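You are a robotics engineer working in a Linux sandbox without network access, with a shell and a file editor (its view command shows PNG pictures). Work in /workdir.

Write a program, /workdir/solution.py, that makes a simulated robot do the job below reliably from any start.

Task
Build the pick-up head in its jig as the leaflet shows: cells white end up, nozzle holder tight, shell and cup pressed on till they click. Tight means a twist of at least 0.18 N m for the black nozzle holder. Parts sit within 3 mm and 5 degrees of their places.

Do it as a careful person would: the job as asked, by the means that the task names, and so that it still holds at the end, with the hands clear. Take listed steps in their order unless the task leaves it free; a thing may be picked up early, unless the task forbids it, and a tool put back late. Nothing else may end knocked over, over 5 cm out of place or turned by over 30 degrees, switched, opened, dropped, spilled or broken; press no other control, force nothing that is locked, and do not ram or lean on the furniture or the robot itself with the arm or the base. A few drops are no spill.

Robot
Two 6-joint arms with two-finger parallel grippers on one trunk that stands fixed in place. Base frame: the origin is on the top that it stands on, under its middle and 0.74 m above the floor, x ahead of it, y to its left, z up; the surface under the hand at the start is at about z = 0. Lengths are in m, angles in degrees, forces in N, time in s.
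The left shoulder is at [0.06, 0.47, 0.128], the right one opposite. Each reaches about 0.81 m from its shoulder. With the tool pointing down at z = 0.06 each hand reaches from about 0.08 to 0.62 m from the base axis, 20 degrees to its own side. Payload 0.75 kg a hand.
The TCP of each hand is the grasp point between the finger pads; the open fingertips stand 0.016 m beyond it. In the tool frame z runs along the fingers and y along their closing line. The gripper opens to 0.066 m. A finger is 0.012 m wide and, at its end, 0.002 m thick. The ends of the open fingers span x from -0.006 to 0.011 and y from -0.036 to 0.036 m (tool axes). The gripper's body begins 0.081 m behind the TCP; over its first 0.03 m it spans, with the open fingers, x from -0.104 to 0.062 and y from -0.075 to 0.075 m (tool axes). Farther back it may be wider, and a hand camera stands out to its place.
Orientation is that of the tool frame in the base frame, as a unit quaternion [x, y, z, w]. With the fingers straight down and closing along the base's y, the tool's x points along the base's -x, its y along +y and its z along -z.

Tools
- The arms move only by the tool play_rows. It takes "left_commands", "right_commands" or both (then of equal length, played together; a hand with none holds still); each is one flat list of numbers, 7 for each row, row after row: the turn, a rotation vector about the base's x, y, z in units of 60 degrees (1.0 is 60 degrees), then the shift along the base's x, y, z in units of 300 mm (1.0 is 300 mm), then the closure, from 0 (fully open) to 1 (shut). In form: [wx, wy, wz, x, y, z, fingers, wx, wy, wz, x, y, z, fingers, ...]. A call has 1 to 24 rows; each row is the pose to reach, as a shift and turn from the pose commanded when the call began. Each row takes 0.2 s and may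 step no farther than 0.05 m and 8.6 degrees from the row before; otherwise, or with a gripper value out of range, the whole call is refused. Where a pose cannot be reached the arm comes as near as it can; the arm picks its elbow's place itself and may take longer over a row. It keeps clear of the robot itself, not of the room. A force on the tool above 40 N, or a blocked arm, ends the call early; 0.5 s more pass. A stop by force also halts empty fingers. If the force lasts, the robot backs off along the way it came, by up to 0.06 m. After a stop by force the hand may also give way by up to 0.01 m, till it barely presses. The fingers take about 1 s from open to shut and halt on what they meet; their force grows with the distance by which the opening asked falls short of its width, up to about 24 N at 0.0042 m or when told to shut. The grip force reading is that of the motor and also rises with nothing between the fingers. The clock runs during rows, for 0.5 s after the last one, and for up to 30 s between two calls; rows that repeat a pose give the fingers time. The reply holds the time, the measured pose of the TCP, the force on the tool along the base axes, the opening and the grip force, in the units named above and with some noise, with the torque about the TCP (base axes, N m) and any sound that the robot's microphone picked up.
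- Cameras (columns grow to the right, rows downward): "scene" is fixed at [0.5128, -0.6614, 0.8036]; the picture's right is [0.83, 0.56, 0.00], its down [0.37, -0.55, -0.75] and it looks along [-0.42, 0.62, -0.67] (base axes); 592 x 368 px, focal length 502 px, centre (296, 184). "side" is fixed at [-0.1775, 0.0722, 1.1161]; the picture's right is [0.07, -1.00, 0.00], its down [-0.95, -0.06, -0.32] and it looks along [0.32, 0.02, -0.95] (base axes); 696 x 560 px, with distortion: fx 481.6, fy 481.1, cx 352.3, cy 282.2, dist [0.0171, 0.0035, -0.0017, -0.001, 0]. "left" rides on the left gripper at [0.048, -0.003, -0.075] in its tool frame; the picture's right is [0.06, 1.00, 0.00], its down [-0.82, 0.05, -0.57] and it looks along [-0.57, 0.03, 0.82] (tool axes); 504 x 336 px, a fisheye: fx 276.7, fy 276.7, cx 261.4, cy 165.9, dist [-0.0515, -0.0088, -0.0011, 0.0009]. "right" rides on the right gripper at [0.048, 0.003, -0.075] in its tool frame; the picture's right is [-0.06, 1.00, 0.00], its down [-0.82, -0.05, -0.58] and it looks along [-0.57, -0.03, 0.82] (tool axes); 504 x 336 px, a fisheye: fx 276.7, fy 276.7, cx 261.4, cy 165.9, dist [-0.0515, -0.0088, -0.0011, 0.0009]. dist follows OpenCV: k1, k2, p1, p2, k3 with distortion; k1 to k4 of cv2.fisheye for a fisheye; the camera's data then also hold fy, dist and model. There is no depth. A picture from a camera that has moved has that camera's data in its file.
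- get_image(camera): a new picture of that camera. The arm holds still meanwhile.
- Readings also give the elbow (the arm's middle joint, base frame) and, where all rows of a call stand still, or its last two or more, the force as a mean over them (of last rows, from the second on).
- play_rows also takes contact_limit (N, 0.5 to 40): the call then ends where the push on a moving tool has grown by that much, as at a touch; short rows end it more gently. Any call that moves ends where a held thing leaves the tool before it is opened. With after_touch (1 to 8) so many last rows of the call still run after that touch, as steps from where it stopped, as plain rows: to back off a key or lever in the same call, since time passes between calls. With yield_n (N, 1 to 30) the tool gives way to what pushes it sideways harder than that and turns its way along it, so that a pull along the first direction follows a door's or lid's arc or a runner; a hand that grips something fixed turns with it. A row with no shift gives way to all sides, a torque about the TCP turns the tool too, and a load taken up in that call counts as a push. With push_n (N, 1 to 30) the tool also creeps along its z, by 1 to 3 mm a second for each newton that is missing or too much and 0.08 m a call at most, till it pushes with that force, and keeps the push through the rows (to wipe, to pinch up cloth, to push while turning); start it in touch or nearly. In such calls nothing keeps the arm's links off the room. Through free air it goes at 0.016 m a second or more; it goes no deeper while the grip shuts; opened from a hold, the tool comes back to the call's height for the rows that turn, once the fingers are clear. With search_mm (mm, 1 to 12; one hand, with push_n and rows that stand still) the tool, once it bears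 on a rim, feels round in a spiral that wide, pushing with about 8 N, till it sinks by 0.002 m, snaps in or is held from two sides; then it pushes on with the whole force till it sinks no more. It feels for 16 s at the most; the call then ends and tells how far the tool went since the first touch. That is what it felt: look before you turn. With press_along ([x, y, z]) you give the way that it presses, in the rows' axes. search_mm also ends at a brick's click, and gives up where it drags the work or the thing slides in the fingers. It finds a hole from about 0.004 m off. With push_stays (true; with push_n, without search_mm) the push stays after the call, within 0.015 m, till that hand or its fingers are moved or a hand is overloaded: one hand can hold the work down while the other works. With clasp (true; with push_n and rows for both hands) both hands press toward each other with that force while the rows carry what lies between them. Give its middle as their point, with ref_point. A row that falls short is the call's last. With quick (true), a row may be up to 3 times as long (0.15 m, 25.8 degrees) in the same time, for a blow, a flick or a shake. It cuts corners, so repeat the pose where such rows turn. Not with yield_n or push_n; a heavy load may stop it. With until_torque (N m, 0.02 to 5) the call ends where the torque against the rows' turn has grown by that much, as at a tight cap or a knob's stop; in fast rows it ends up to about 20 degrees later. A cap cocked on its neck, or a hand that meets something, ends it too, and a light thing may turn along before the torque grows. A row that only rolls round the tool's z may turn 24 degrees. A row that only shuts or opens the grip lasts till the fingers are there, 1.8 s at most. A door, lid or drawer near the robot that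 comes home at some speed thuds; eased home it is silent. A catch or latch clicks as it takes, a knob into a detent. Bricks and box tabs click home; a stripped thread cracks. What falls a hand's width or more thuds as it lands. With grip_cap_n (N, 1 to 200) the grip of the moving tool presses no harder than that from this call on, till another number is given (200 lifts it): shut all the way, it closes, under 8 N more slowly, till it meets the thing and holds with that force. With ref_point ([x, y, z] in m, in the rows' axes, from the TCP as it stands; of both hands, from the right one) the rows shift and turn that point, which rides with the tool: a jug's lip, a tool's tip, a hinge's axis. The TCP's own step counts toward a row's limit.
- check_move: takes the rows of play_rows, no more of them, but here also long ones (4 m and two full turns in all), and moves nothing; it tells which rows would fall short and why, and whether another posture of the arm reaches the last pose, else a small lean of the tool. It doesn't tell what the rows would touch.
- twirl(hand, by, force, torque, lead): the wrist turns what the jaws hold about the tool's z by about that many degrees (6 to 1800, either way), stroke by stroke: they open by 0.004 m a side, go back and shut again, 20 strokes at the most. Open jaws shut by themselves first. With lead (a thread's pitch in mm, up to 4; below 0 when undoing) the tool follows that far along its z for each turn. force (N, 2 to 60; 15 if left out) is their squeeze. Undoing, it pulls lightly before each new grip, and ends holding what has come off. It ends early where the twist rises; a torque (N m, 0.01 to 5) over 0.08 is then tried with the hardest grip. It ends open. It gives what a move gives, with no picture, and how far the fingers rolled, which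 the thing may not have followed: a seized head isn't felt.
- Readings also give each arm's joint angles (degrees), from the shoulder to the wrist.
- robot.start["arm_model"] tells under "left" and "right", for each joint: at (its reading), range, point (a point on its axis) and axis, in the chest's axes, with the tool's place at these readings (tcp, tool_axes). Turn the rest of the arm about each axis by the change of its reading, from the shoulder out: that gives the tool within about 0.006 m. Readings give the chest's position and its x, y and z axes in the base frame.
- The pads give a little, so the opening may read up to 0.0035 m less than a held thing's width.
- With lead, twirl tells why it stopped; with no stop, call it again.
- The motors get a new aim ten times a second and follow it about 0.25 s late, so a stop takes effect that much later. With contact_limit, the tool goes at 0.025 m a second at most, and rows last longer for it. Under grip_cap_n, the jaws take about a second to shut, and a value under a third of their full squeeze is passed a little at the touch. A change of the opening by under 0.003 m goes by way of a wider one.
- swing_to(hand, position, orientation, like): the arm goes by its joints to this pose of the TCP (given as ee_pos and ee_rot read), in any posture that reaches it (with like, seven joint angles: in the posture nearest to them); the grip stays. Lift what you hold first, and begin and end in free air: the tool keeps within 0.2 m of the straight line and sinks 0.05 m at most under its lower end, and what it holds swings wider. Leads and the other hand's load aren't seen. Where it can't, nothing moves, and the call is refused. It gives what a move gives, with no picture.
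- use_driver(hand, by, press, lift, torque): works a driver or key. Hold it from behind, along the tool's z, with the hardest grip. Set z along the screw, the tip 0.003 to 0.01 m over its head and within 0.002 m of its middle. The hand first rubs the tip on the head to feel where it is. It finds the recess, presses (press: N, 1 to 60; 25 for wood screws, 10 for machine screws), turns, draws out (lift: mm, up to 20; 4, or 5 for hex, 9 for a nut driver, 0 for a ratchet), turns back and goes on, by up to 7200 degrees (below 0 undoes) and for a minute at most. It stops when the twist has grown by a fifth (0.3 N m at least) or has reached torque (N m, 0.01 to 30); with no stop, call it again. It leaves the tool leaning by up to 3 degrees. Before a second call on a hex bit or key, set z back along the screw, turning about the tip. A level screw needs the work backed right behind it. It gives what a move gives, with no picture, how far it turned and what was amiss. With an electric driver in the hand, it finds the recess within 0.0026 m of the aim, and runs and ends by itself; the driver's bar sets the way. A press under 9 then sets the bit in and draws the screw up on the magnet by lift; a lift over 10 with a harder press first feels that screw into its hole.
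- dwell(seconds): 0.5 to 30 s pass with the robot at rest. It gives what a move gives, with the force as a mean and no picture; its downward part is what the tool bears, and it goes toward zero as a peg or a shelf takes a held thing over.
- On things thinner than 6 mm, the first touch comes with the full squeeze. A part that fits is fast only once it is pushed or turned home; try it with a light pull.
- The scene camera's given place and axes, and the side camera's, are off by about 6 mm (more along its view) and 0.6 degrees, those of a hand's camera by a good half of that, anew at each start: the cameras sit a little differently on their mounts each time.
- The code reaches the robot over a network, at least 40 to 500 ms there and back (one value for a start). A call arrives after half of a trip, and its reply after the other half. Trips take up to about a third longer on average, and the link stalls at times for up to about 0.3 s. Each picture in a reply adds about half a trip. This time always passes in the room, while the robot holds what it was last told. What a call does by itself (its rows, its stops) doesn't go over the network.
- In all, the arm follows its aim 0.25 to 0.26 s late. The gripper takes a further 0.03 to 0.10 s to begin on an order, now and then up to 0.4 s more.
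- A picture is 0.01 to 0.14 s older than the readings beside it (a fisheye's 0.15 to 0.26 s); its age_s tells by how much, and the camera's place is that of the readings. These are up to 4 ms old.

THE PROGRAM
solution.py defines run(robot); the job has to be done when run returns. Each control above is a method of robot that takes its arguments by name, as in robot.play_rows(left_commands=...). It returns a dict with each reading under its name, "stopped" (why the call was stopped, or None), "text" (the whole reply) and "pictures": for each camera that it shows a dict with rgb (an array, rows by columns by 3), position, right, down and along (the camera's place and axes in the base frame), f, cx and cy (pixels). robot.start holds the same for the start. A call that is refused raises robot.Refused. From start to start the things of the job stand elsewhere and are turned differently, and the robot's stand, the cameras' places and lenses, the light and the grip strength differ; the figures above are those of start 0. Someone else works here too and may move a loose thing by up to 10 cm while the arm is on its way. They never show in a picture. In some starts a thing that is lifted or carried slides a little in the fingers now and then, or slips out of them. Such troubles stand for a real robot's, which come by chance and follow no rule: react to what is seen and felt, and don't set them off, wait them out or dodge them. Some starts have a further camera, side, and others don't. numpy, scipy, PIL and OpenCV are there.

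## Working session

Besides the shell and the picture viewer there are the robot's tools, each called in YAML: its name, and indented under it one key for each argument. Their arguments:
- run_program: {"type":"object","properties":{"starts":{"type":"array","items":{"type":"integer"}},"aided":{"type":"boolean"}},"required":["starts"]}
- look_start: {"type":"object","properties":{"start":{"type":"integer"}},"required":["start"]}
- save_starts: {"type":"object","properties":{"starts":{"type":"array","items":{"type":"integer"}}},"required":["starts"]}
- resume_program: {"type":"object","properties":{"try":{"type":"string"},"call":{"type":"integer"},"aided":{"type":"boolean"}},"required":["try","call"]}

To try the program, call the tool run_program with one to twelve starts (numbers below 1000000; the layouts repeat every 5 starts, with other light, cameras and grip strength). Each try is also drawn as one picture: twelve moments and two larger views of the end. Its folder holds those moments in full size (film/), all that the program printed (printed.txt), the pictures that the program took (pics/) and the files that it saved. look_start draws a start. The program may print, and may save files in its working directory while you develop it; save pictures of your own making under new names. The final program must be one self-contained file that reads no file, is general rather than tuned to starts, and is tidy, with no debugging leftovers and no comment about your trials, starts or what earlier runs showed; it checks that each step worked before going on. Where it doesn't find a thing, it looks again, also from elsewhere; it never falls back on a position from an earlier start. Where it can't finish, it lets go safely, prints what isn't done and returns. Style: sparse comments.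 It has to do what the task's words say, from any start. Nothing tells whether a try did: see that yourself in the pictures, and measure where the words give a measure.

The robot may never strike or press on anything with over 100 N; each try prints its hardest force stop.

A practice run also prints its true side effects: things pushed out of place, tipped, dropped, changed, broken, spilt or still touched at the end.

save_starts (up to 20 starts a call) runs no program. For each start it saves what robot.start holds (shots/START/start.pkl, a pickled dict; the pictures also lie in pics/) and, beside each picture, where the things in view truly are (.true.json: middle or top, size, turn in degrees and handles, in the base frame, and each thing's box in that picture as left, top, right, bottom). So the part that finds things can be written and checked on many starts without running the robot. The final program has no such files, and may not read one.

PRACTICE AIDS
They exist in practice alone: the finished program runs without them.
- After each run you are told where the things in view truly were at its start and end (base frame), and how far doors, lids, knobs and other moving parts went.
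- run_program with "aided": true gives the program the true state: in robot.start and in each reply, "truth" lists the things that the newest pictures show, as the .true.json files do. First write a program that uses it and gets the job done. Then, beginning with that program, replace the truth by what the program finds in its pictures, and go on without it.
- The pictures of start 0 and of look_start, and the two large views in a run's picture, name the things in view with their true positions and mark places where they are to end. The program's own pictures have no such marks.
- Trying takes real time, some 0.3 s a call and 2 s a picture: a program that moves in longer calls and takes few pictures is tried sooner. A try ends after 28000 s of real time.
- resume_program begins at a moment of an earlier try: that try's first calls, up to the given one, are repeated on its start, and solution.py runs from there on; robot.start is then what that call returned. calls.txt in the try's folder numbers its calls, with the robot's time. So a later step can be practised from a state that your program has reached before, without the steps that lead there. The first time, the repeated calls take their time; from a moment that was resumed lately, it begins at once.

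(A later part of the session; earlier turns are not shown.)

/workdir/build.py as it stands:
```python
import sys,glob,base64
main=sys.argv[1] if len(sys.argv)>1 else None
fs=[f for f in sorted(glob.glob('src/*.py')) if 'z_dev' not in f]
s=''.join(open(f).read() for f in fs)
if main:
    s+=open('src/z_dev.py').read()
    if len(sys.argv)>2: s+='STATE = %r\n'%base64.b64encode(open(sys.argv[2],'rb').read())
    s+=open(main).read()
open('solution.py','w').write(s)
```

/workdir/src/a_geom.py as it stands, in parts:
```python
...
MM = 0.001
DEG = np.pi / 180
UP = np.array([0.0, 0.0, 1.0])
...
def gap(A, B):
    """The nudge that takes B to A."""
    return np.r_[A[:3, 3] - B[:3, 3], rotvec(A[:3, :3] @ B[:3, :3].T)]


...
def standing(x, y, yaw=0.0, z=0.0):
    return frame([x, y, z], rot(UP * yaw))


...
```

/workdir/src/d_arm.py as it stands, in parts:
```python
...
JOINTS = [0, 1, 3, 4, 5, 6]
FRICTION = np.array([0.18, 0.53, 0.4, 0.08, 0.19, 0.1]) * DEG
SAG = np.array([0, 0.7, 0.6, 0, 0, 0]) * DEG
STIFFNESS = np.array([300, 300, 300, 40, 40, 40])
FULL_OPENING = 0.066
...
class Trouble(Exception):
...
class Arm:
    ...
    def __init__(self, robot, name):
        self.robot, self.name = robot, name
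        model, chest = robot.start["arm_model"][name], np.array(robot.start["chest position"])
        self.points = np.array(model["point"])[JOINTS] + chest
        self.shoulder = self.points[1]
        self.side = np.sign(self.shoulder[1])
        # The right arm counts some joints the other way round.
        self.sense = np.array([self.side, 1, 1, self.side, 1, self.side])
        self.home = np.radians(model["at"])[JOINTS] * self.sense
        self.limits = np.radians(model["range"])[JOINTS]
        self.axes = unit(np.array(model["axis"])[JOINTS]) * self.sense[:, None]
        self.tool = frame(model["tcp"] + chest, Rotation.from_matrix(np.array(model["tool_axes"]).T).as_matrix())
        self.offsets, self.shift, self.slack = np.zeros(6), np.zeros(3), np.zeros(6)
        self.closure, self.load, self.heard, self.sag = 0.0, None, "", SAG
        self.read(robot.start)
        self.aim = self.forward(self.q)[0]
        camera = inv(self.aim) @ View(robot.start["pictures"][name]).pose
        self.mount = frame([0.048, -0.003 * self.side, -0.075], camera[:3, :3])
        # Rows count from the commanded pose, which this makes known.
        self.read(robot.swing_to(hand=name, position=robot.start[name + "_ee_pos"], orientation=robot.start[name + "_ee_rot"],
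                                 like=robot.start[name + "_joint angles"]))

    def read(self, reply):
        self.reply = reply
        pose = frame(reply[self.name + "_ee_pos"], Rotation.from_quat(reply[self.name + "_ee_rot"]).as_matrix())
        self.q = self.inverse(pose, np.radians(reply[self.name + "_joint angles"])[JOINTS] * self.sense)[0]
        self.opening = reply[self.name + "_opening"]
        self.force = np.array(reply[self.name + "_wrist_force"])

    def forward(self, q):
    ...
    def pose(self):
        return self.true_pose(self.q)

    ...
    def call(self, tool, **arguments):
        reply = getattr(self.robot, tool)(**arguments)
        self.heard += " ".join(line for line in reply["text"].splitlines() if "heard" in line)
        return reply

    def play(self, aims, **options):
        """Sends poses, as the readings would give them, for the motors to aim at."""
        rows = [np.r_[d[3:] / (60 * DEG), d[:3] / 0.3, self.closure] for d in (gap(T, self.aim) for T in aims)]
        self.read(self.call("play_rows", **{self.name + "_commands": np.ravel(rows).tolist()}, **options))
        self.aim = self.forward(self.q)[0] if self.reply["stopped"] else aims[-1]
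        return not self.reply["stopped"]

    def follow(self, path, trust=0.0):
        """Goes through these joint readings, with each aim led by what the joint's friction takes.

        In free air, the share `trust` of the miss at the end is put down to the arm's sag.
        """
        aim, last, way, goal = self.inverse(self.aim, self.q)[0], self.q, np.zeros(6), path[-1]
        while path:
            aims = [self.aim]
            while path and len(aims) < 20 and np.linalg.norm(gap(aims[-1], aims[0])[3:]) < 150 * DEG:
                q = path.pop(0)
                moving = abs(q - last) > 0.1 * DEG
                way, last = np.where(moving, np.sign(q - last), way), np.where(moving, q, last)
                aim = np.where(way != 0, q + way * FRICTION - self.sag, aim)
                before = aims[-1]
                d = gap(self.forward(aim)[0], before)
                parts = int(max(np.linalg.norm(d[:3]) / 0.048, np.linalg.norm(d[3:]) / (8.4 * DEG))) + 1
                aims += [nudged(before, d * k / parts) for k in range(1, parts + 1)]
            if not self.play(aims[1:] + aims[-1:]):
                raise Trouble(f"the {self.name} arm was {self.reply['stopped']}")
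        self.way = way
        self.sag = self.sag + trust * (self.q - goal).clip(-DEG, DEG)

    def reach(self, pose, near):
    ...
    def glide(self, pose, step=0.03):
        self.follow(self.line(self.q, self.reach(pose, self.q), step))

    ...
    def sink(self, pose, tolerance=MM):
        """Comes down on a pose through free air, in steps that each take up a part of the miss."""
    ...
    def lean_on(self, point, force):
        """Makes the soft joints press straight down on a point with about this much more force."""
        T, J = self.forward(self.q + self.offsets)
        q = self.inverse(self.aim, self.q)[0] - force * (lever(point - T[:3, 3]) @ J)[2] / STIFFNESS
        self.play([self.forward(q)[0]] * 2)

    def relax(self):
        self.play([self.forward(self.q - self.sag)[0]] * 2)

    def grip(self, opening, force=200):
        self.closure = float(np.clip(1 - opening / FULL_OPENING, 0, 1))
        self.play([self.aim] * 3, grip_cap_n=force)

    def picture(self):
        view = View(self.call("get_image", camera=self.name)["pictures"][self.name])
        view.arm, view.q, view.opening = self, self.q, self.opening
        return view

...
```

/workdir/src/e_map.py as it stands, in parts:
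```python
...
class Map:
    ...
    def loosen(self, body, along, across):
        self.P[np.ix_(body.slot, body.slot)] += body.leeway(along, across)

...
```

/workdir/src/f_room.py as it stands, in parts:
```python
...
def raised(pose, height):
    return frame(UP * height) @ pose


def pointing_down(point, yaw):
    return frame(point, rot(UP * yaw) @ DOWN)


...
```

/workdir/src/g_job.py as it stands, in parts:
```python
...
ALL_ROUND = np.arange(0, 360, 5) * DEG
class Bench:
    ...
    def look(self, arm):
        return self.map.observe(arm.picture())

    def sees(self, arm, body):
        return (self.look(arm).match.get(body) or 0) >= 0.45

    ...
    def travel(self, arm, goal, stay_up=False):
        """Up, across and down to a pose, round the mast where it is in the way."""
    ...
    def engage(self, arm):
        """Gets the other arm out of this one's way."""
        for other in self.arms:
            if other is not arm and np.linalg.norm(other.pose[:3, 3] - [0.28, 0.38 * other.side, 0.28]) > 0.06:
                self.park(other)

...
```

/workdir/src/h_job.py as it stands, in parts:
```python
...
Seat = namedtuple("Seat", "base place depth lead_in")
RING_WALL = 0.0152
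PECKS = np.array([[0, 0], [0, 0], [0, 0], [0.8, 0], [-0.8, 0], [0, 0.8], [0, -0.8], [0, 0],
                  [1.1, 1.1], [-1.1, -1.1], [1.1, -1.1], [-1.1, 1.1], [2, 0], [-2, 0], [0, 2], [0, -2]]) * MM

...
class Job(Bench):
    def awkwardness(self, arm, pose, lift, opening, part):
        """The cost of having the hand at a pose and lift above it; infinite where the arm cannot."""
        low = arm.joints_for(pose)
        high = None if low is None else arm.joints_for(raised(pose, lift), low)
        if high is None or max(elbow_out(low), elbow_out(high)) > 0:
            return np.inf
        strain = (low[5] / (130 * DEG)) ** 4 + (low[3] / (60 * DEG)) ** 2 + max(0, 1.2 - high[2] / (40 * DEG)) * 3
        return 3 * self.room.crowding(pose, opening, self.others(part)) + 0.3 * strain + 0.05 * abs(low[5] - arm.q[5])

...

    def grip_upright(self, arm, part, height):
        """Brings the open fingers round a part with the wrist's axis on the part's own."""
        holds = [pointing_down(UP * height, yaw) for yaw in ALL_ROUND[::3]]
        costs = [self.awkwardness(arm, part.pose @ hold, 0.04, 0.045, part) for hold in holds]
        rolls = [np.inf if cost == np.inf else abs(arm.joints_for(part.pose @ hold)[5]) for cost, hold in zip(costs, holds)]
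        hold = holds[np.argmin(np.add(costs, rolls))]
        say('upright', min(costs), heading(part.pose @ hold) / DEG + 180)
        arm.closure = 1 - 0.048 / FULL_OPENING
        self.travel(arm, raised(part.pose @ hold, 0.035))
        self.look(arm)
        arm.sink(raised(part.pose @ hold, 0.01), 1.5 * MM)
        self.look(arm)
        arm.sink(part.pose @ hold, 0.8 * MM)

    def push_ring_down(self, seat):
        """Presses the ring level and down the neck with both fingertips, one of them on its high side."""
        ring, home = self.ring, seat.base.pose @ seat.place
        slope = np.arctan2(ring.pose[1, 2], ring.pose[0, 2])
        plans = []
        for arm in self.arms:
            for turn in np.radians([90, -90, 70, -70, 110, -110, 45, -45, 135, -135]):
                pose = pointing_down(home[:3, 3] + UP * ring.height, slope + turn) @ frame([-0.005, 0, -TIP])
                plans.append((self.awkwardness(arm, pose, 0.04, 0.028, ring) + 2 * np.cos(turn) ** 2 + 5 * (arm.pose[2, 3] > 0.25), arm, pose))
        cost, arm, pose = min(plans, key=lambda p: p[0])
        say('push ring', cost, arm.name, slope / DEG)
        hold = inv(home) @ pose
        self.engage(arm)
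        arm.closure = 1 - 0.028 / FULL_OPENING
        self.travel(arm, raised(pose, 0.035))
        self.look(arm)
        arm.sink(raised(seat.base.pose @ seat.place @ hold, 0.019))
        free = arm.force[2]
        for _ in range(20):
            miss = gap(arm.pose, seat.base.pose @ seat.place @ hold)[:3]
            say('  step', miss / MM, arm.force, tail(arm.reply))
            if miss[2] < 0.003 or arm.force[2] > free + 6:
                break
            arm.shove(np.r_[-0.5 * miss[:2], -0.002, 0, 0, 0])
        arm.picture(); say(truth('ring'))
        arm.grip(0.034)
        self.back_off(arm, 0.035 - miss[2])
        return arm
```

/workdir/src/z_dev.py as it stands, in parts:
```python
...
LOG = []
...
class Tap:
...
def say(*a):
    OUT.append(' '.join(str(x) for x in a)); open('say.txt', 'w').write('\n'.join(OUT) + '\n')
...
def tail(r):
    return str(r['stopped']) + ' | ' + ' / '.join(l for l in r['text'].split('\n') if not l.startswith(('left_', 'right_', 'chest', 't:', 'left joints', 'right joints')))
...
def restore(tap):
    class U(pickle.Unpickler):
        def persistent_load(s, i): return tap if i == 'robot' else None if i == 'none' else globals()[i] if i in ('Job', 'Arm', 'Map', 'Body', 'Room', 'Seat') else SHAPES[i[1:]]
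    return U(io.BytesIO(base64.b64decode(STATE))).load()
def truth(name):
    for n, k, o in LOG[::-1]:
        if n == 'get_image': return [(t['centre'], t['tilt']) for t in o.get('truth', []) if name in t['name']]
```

```bash
cd /workdir && python3 - <<'EOF'
s=open('src/d_arm.py').read()
s=s.replace('''FRICTION = np.array([0.18, 0.53, 0.4, 0.08, 0.19, 0.1]) * DEG
SAG = np.array([0, 0.7, 0.6, 0, 0, 0]) * DEG
''','')
s=s.replace('''self.closure, self.load, self.heard, self.sag = 0.0, None, "", SAG''','''self.closure, self.load, self.heard, self.bias = 0.0, None, "", np.zeros(6)''')
s=s.replace('''    def follow(self, path, trust=0.0):
        """Goes through these joint readings, with each aim led by what the joint's friction takes.

        In free air, the share `trust` of the miss at the end is put down to the arm's sag.
        """
''','''    def lead(self, q, way=0):
        """How far the aims must lie from these joint readings to make up for weight, and for friction in a move."""
        reach = np.linalg.norm((self.forward(q)[0][:3, 3] - self.shoulder)[:2])
        sag = np.array([0, 0.1 + 1.7 * reach, 0.52, 0, 0, 0])
        friction = np.array([0.13, 1.7 * reach, 0.4 + 0.4 * reach, 0.07, 0.22, 0.1])
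        return (way * friction - sag) * DEG - self.bias

    def follow(self, path, trust=0.0):
        """Goes through these joint readings. In free air, the share `trust` of the miss at the end is learnt."""
''')
s=s.replace("q + way * FRICTION - self.sag, aim)","q + self.lead(q, way), aim)")
s=s.replace("        self.way = way\n        self.sag = self.sag + trust * (self.q - goal).clip(-DEG, DEG)\n","        self.bias = self.bias + trust * (self.q - goal).clip(-DEG, DEG)\n")
s=s.replace('''        self.play([self.forward(self.q - self.sag)[0]] * 2)
''','''        """Sets the aim so that the arm neither presses nor creeps."""
        self.play([self.forward(self.q + self.lead(self.q))[0]] * 2)

    def roll(self, angle, step=8 * DEG, **options):
        count = int(abs(angle) / step) + 1
        return self.play([self.aim @ standing(0, 0, angle * k / count) for k in range(1, count + 1)], **options)

    def twist(self, count=3):
        """The mean torque against a roll that does up a screw."""
        readings = []
        for _ in range(count):
            self.play([self.aim])
            readings.append(-np.dot(self.reply[self.name + "_wrist_torque"], self.forward(self.q)[0][:3, 2]))
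        return np.mean(readings)
''')
open('src/d_arm.py','w').write(s)

s=open('src/h_job.py').read()
a=s.index('    def grip_upright'); b=s.index('    def push_ring_down')
s=s[:a]+'''    def plan_strokes(self):
        """The arm, the hand's first pose in the holder's axes and the length of the strokes that turn it."""
        holder, plans = self.holder, []
        holds = [pointing_down(UP * 0.0225, -yaw) for yaw in ALL_ROUND[::3]]
        for arm in self.arms:
            costs = np.tile([self.awkwardness(arm, holder.pose @ hold, 0.035, 0.046, holder, 0) for hold in holds], 2)
            for span in (4, 8, 12):
                plans += [(costs[k:k + span + 2].max() - 0.04 * span + 0.1 * (arm.pose[2, 3] > 0.25), arm, hold, span * 15 * DEG)
                          for k, hold in enumerate(holds)]
        cost, arm, hold, stroke = min(plans, key=lambda p: p[0])
        say('strokes', cost, arm.name, stroke / DEG)
        if cost == np.inf:
            raise Trouble("the nozzle holder is out of reach")
        return arm, hold, stroke

    def centre_on(self, arm, part, hold):
        """Brings the open fingers down round a part."""
        for height, tolerance in ((0.012, 1.5 * MM), (0, 0.7 * MM)):
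            if not self.sees(arm, part):
                raise Trouble(f"the {part.kind} is not where it was")
            arm.sink(raised(part.pose @ hold, height), tolerance)
        arm.relax()

    def screw_down(self):
        """Runs the holder down its thread in slow strokes with a light grip, and tightens it."""
        holder = self.holder
        arm, hold, stroke = self.plan_strokes()
        self.engage(arm)
        arm.closure = 1 - 0.046 / FULL_OPENING
        self.travel(arm, raised(holder.pose @ hold, 0.035))
        arm.roll(3 * DEG)
        idle = arm.twist(8)
        self.centre_on(arm, holder, hold)
        first = arm.q[5]
        for _ in range(int(5 * 2 * np.pi / stroke)):
            arm.grip(0, 8)
            while first - arm.q[5] < stroke - 20 * DEG:
                free = arm.roll(min(stroke - first + arm.q[5], 60 * DEG), 2.7 * DEG, until_torque=0.09)
                say(' roll', arm.q[5] / DEG, gap(arm.pose, holder.pose)[:3] / MM, arm.force, arm.reply[arm.name + '_wrist_torque'][2], arm.opening, tail(arm.reply))
                if not free:
                    arm.relax()
                if arm.twist(2) - idle > 0.07 and self.tighten(arm, idle):
                    return arm
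            arm.picture(); say(truth('holder'))
            arm.grip(0.046)
            arm.roll(arm.q[5] - first)
            self.map.loosen(holder, 0.1, 0.5)
            self.look(arm)
            if np.linalg.norm(gap(arm.pose, holder.pose @ hold)[:2]) > 1.3 * MM:
                arm.glide(raised(holder.pose @ hold @ standing(0, 0, 0), 0.03), 0.008)
                self.centre_on(arm, holder, hold)
        raise Trouble("the nozzle holder does not come tight")

    def tighten(self, arm, idle):
        """Turns on in small steps till the twist is well over what is asked. False if it turns freely."""
        arm.grip(0)
        arm.lean_on(arm.pose[:3, 3], 8)
        for step in range(40):
            twist = arm.twist(5) - idle
            say('  tighten', arm.q[5] / DEG, '%.3f' % twist, gap(arm.pose, self.holder.pose)[:3] / MM, arm.force, arm.heard)
            if twist > TIGHT or twist < 0.05 and step > 2:
                break
            arm.roll(1.5 * DEG)
            if step % 3 == 0: arm.picture(); say([(t['name'][-6:], t['centre'], t['yaw'], t['tilt']) for t in LOG[-1][2].get('truth', []) if 'nozzle' in t['name'] or 'shell' in t['name']])
        return twist > TIGHT

'''+s[b:]
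s=s.replace('''    def awkwardness(self, arm, pose, lift, opening, part):''','''    def awkwardness(self, arm, pose, lift, opening, part, haste=0.05):''').replace("0.3 * strain + 0.05 * abs","0.3 * strain + haste * abs")
s=s.replace("RING_WALL = 0.0152\n","RING_WALL = 0.0152\nTIGHT = 0.24\n")
open('src/h_job.py','w').write(s)
EOF
cat > x_tq.py <<'EOF'
TIGHT = 0.62
def run(robot):
    tap = Tap(robot)
    try:
        job = restore(tap); arm = job.arms[0]; part = job.holder
        for a in job.arms:
            a.bias = np.zeros(6); T = a.forward(a.q)[0]
            a.read(a.call('swing_to', hand=a.name, position=T[:3, 3].tolist(), orientation=Rotation.from_matrix(T[:3, :3]).as_quat().tolist())); a.aim = T
        arm.glide(raised(arm.pose, 0.05), 0.008); arm.heard = ''
        job.screw_down()
    finally: pickle.dump((robot.start, LOG), open('log.pkl', 'wb'))
EOF
python3 build.py x_tq.py runs/025_start0/state_twirl.pkl
```

```text
(no output)
```

resume_program:
  try: "025_start0"
  call: 368
  aided: true

```text
start 0: the program crashed; ended at 1069 s after 452 calls; force stops 0; side effects: none; picture: runs/030_start0/film.png
truly, at the start (base frame, m): purple cell middle [0.015, 0.256, 0.029], turned 103.0 degrees; purple cell middle [0.026, 0.212, 0.029], turned 103.0 degrees; small air pump middle [0.036, 0.168, 0.03], turned 103.0 degrees; yellow filter middle [0.046, 0.124, 0.016], turned 103.0 degrees; green seal ring middle [0.171, -0.023, 0.015], turned 82.0 degrees; white shell middle [0.164, 0.212, 0.035], turned -95.0 degrees; black nozzle holder middle [0.117, -0.131, 0.026], turned 128.0 degrees; red suction cup middle [0.211, -0.146, 0.009], turned 115.0 degrees; leaflet middle [0.439, -0.53, 0.133], turned -90.0 degrees; white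 sample box right lid wing middle [0.201, -0.499, 0.002], turned to 0.0 degrees (shut 90.0, open 0.0); white sample box right back ear middle [0.212, -0.6, 0.002], turned to 0.0 degrees (shut 90.0, open 0.0); white sample box right side middle [0.212, -0.702, 0.002], turned to -0.0 degrees (shut 90.0, open 0.0); white sample box lid middle [0.1, -0.502, 0.002], turned to -0.0 degrees (shut 90.0, open 0.0); white sample box lid flap middle [0.1, -0.41, 0.002], turned to 0.0 degrees (shut 90.0, open 0.0); white sample box back wall middle [0.1, -0.599, 0.002], turned to -0.0 degrees (shut 90.0, open 0.0); grey end plate middle [0.14, 0.09, 0.018], turned -90.0 degrees
truly, at the end (base frame, m): green seal ring middle [0.14, 0.09, 0.079], turned 61.0 degrees; white shell middle [0.14, 0.09, 0.055], turned -93.0 degrees; black nozzle holder middle [0.14, 0.09, 0.107], turned 114.0 degrees; red suction cup middle [0.211, -0.146, 0.009], turned 115.0 degrees; grey end plate middle [0.14, 0.09, 0.018], turned -91.0 degrees; seal rest middle [0.166, -0.023, 0.008], turned -98.0 degrees; parts block middle [0.031, 0.193, 0.007], turned -77.0 degrees; leaflet middle [0.439, -0.53, 0.133], turned -90.0 degrees; leaflet middle [0.425, -0.046, 0.133], turned -83.0 degrees; white sample box right lid wing middle [0.201, -0.499, 0.002], turned to 0.0 degrees (shut 90.0, open 0.0); white sample box lid flap middle [0.1, -0.41, 0.002], turned to 0.0 degrees (shut 90.0, open 0.0); white sample box lid middle [0.1, -0.502, 0.002], turned to -0.0 degrees (shut 90.0, open 0.0); white sample box right back ear middle [0.212, -0.6, 0.002], turned to 0.0 degrees (shut 90.0, open 0.0); white sample box back wall middle [0.1, -0.599, 0.002], turned to -0.0 degrees (shut 90.0, open 0.0); white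 sample box right side middle [0.212, -0.702, 0.002], turned to -0.0 degrees (shut 90.0, open 0.0)
truly, parts that move: white sample box right lid wing turns from 90 (shut) to 0 (open) degrees: 0 at the start, 0 to 0 on the way, 0 at the end; white sample box right back ear turns from 90 (shut) to 0 (open) degrees: 0 at the start, 0 to 0 on the way, 0 at the end; white sample box right side turns from 90 (shut) to 0 (open) degrees: -0 at the start, -0 to -0 on the way, -0 at the end; white sample box lid turns from 90 (shut) to 0 (open) degrees: -0 at the start, -0 to -0 on the way, -0 at the end; white sample box lid flap turns from 90 (shut) to 0 (open) degrees: 0 at the start, 0 to 0 on the way, 0 at the end; white sample box back wall turns from 90 (shut) to 0 (open) degrees: -0 at the start, -0 to -0 on the way, -0 at the end
Traceback (most recent call last):
  File "solution.py", line 1497, in run
    job.screw_down()
    ~~~~~~~~~~~~~~^^
  File "solution.py", line 1383, in screw_down
    arm.roll(arm.q[5] - first)
    ~~~~~~~~^^^^^^^^^^^^^^^^^^
  File "solution.py", line 530, in roll
    return self.play([self.aim @ standing(0, 0, angle * k / count) for k in range(1, count + 1)], **options)
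           ~~~~~~~~~^^^^^^^^^^^^^^^^^^^^^^^^^^^^^^^^^^^^^^^^^^^^^^^^^^^^^^^^^^^^^^^^^^^^^^^^^^^^^^^^^^^^^^^^
  File "solution.py", line 460, in play
    self.read(self.call("play_rows", **{self.name + "_commands": np.ravel(rows).tolist()}, **options))
              ~~~~~~~~~^^^^^^^^^^^^^^^^^^^^^^^^^^^^^^^^^^^^^^^^^^^^^^^^^^^^^^^^^^^^^^^^^^^^^^^^^^^^^^
  File "solution.py", line 453, in call
    reply = getattr(self.robot, tool)(**arguments)
  File "solution.py", line 1451, in call
    out = getattr(s.r, name)(**k); LOG.append((name, k, out)); return out
Refused: commands must be a list of 7 to 168 entries
```

```bash
cd /workdir && grep -v sink runs/030_start0/say.txt | cut -c1-200 | sed 's/None |//g; s/  */ /g'
```

```text
strokes -0.3666811419905586 left 180.0
 look1 c15 [ 1.07 1.28 0.1 0.38 -0.28 -0.06] rack:0.94 jig:0.90 shel:0.75 nozz:0.86 seal:0.90 
 look2 c19 [-0.15 0.04 -0.32 0.01 -0.07 0.09] jig:0.90 rack:0.95 shel:0.83 nozz:0.74 seal:0.93 
 roll 42.616255223068784 [ 0.15 0.07 22.63] [0.3 0.4 0.4] 0.08 0.032 
 tighten 42.177059871855896 0.072 [-0.08 0.1 22.3 ] [ 0.5 -2.2 8.3] 
[(' shell', [0.14, 0.09, 0.055], -91.0, 0), ('holder', [0.14, 0.09, 0.111], 78.0, 0)]
 tighten 40.90075123518409 0.033 [-0.29 0.28 22.39] [-0.2 3.5 4. ] 
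 tighten 39.19355196186916 0.022 [-0.27 0.28 22.22] [ 0.2 -0.8 7.3] 
 tighten 37.77044032239329 0.046 [-0.19 0.39 22.19] [0.1 0.9 5.8] 
 roll -22.366567287049424 [ 1.15 1.25 21.89] [ 0.6 -1.2 8. ] 0.03 0.0315 
 roll -78.31621447327943 [ 2.47 1.07 21.78] [ 1.1 -2. 1.8] 0.07 0.0315 
[([0.14, 0.09, 0.11], 0)]
 look5 c63 [-0.08 0. 0.11 0.02 -0.07 0. ] jig:0.92 rack:0.91 shel:0.79 nozz:0.85 seal:0.91 
 look6 c65 [ 0.26 -0.04 0.2 -0.01 -0.02 -0. ] rack:0.99 jig:0.91 shel:0.85 nozz:0.84 seal:0.88 
 look7 c70 [-0.11 0.2 -0.02 -0.04 0.01 0.03] jig:0.92 rack:0.97 shel:0.88 nozz:0.77 seal:0.94 
 roll 42.047651169836556 [ 0.63 0.05 21.05] [-0.6 2.5 -1.3] 0.02 0.0323 
 roll -17.539388156538262 [ 0.93 0.16 21.14] [ 0.8 0.3 -0.7] 0.11 0.0323 
 roll -77.53734508459232 [ 1.03 0.17 20.93] [-0.9 0.9 0.1] 0.02 0.0323 
[([0.139, 0.089, 0.11], 1)]
 look9 c90 [-0.1 0.17 -0.11 0. -0.05 -0.1 ] jig:0.92 rack:0.93 shel:0.86 nozz:0.83 seal:0.93 
 roll 42.29169001502789 [ 0.78 0.09 21.74] [ 0.2 -0.9 0.5] 0.07 0.0325 
 roll -17.79176192898182 [ 0.69 -0.11 21.66] [-1.1 0. 0.1] -0.01 0.0325 
 roll -77.92101857309727 [ 0.47 0.19 21.44] [0.7 1.9 0.4] 0.05 0.0325 
[([0.139, 0.09, 0.109], 1)]
 look11 c104 [-0.13 -0.04 -0.1 0.01 -0.02 0.01] jig:0.93 rack:0.94 shel:0.85 nozz:0.87 seal:0.93 
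 look12 c106 [ 0.3 0.05 0.26 0.01 -0.06 0.1 ] rack:0.95 jig:0.90 shel:0.90 nozz:0.82 seal:0.88 
 look13 c111 [-0.25 -0.05 -0.05 -0.02 0.03 0.01] jig:0.91 rack:0.96 shel:0.92 nozz:0.76 seal:0.94 
 roll 42.26072817352529 [ 0.4 0.73 21.1 ] [ 1.3 -2.6 0.3] 0.08 0.0325 
 roll -17.802872171787723 [ 0.89 0.85 21.38] [ 0.5 0.1 -0.3] 0.04 0.0325 
 tighten -18.31075682562047 0.003 [ 1.14 1.02 20.93] [ 0.5 -0.4 7.6] 
[(' shell', [0.14, 0.09, 0.055], -91.0, 0), ('holder', [0.14, 0.09, 0.108], -160.0, 0)]
 tighten -19.17251828701443 0.049 [ 1.22 1.12 20.9 ] [-0.9 3.3 3.6] 
 tighten -20.989714916006026 0.022 [ 1.12 1.03 20.9 ] [ 0.5 -0.8 7. ] 
 tighten -22.531594143698616 0.036 [ 1.2 1.03 20.97] [-0.4 3.4 2.9] 
 roll -77.74336045099463 [ 1.83 0.74 20.59] [ 0.9 -0.5 5.6] 0.08 0.032 
[([0.14, 0.09, 0.108], 0)]
 look16 c155 [-0.16 -0.26 0.01 -0. -0.12 -0.07] jig:0.92 rack:0.94 shel:0.88 nozz:0.75 seal:0.96 
 look17 c157 [0. 0.2 0.12 0.03 0.05 0.12] rack:0.97 jig:0.92 shel:0.84 nozz:0.75 seal:0.88 
 look18 c163 [-0.01 -0.07 -0.12 0.01 -0. -0.04] jig:0.94 rack:0.96 shel:0.90 nozz:0.69 seal:0.92 
 roll 41.73280538915807 [ 0.32 0.13 19.93] [ 0.2 1.5 -1.8] 0.0 0.0325 
 roll -18.28081561609873 [ 0.92 0.23 19.7 ] [ 0. 0.2 -1. ] 0.04 0.0325 
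 roll -78.15668803802437 [ 0.92 -0.15 19.61] [ 0.3 -1. 0.1] 0.05 0.0325 
[([0.138, 0.089, 0.108], 1)]
 look20 c183 [ 0.17 0.11 -0.01 -0. -0.02 -0.09] jig:0.91 rack:0.93 shel:0.88 nozz:0.75 seal:0.92 
 roll 42.02104073218943 [ 0.93 -0.15 20.56] [ 1.2 -1. 1.3] 0.07 0.0325 
 roll -17.873932105230196 [ 0.74 -0.05 20.38] [ 0.8 -2.6 1.9] 0.06 0.0325 
 roll -77.53451585613976 [ 0.72 0.46 20.15] [-0.2 0.6 0.7] 0.09 0.0325 
 tighten -78.0336197204644 0.069 [ 1.04 0.44 20.06] [-0.4 2.7 3.1] 
[(' shell', [0.14, 0.09, 0.055], -91.0, 1), ('holder', [0.139, 0.09, 0.107], 141.0, 1)]
 tighten -79.75968683019077 0.050 [ 1.35 0.52 19.87] [0.3 1.3 4.7] 
 tighten -80.93745065305407 0.109 [ 1.54 0.54 19.64] [0.4 0. 8.7] 
 tighten -82.52712299874788 0.086 [ 1.77 0.41 19.67] [-0.4 2. 4.3] 
[(' shell', [0.14, 0.09, 0.055], -91.0, 0), ('holder', [0.14, 0.09, 0.107], 138.0, 0)]
 tighten -83.79292915938163 0.149 [ 1.87 0.42 19.67] [-0.9 3. 4.1] 
 tighten -84.70257726198192 0.170 [ 1.73 0.46 19.63] [-0.3 0.8 6.7] 
 tighten -86.48966475010597 0.137 [ 1.88 0.41 19.69] [0.1 2.2 5. ] 
[(' shell', [0.14, 0.09, 0.055], -91.0, 0), ('holder', [0.14, 0.09, 0.107], 134.0, 0)]
 tighten -87.61882356563169 0.192 [ 1.84 0.34 19.63] [0.6 3.7 3.1] 
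 tighten -89.42771041194135 0.213 [ 1.89 0.52 19.61] [ 0.9 -3.3 7.6] 
 tighten -90.5336772246368 0.262 [ 1.78 0.43 19.59] [0.3 0.4 4.3] 
[(' shell', [0.14, 0.09, 0.055], -91.0, 0), ('holder', [0.14, 0.09, 0.107], 130.0, 0)]
 tighten -91.64895770994427 0.272 [ 1.78 0.43 19.59] [-0.2 1.8 4.5] 
 tighten -93.20941375950959 0.305 [ 1.75 0.44 19.55] [-0.5 0.8 4.8] 
 tighten -95.30637030651995 0.228 [ 1.65 0.43 19.55] [-0.1 0.2 2.8] heard: popheard: snap
[(' shell', [0.14, 0.09, 0.055], -93.0, 0), ('holder', [0.14, 0.09, 0.107], 126.0, 0)]
 tighten -96.11233130947157 0.264 [ 1.75 0.54 19.55] [ 0.7 -2.3 5.2] heard: popheard: snap
 tighten -97.64908138210698 0.335 [ 1.66 0.43 19.57] [-0.1 0. 4.3] heard: popheard: snap
 tighten -99.61301850713019 0.252 [ 1.58 0.5 19.49] [ 0.8 -0.2 5.9] heard: popheard: snap
[(' shell', [0.14, 0.09, 0.055], -93.0, 0), ('holder', [0.14, 0.09, 0.107], 124.0, 0)]
 tighten -100.74134625455392 0.290 [ 1.56 0.33 19.47] [-0.6 3.1 3.7] heard: popheard: snap
 tighten -102.4095091765567 0.275 [ 1.67 0.42 19.47] [ 0.7 -0.2 2.8] heard: popheard: snap
 tighten -104.29419313887509 0.218 [ 1.56 0.32 19.27] [ 1. -3.9 5.3] heard: popheard: snap
[(' shell', [0.14, 0.09, 0.055], -93.0, 0), ('holder', [0.14, 0.09, 0.107], 123.0, 0)]
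 tighten -105.50747858151153 0.234 [ 1.55 0.23 19.24] [-0.3 3.1 3.3] heard: popheard: snap
 tighten -107.32229660848373 0.178 [ 1.68 0.32 19.18] [ 0.7 -3.3 7. ] heard: popheard: snap
 tighten -109.00735348080985 0.205 [ 1.68 0.33 19.18] [0. 2.1 4.9] heard: popheard: snap
[(' shell', [0.14, 0.09, 0.055], -93.0, 0), ('holder', [0.14, 0.09, 0.107], 122.0, 0)]
 tighten -109.96752913104392 0.207 [ 1.46 0.43 19.16] [1. 0.6 4. ] heard: popheard: snap
 tighten -112.13105656347643 0.109 [ 1.55 0.36 19.04] [ 0.8 -1.5 7. ] heard: popheard: snap
 tighten -113.0336471961331 0.177 [ 1.66 0.34 19.06] [ 0.3 -0.2 5.9] heard: popheard: snap
[(' shell', [0.14, 0.09, 0.055], -93.0, 0), ('holder', [0.14, 0.09, 0.107], 121.0, 0)]
 tighten -114.74587587053709 0.218 [ 1.36 0.42 19.07] [ 0. -0.6 2.8] heard: popheard: snap
 tighten -115.74533954119178 0.302 [ 1.26 0.43 18.97] [0. 0.4 6.1] heard: popheard: snap
 tighten -117.49991624029754 0.294 [ 0.96 0.62 18.98] [ 0.6 -0.4 4.9] heard: popheard: snap
[(' shell', [0.14, 0.09, 0.055], -93.0, 0), ('holder', [0.14, 0.09, 0.107], 120.0, 0)]
 tighten -118.2494150683978 0.329 [ 0.85 0.63 18.96] [0.7 0.8 2.5] heard: popheard: snap
 tighten -119.50044374685977 0.366 [ 0.84 0.63 18.96] [-0.4 -0.7 4.6] heard: popheard: snap
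 tighten -121.24034623991088 0.377 [ 1.08 0.72 18.89] [-0.1 0.4 6.7] heard: popheard: snap
[(' shell', [0.14, 0.09, 0.055], -93.0, 0), ('holder', [0.14, 0.09, 0.107], 118.0, 0)]
 tighten -122.68495145265652 0.404 [ 1.07 0.71 18.88] [ 0. -1.1 5.4] heard: popheard: snap
 tighten -123.73136625323873 0.421 [ 1.17 0.71 18.88] [0.7 0. 4. ] heard: popheard: snap
 tighten -125.43728066449934 0.436 [ 1.36 0.63 18.86] [-0.3 0.7 1.8] heard: popheard: snap
[(' shell', [0.14, 0.09, 0.055], -93.0, 0), ('holder', [0.14, 0.09, 0.107], 116.0, 0)]
 tighten -126.83956899985466 0.436 [ 1.68 0.31 18.78] [-0.9 0.6 4.5] heard: popheard: snap
 tighten -129.03981554968428 0.347 [ 2.11 0.39 18.7 ] [-0.3 -2. 5.3] heard: popheard: snap
 tighten -130.39891842126647 0.381 [ 2.21 0.22 18.7 ] [-0.1 -1.6 4.9] heard: popheard: snap
[(' shell', [0.14, 0.09, 0.055], -93.0, 0), ('holder', [0.14, 0.09, 0.107], 115.0, 0)]
 tighten -131.8645675901005 0.371 [ 2.41 0.11 18.69] [-0.5 0. 4. ] heard: popheard: snap
 tighten -133.05355538347484 0.379 [ 2.4 0.23 18.68] [ 0. -2.7 5.8] heard: popheard: snap
 tighten -134.57332233535183 0.360 [ 2.51 0.12 18.69] [ 1. -2.7 5.1] heard: popheard: snap
[(' shell', [0.14, 0.09, 0.055], -93.0, 0), ('holder', [0.139, 0.09, 0.107], 113.0, 0)]
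[([0.139, 0.09, 0.107], 0)]
```

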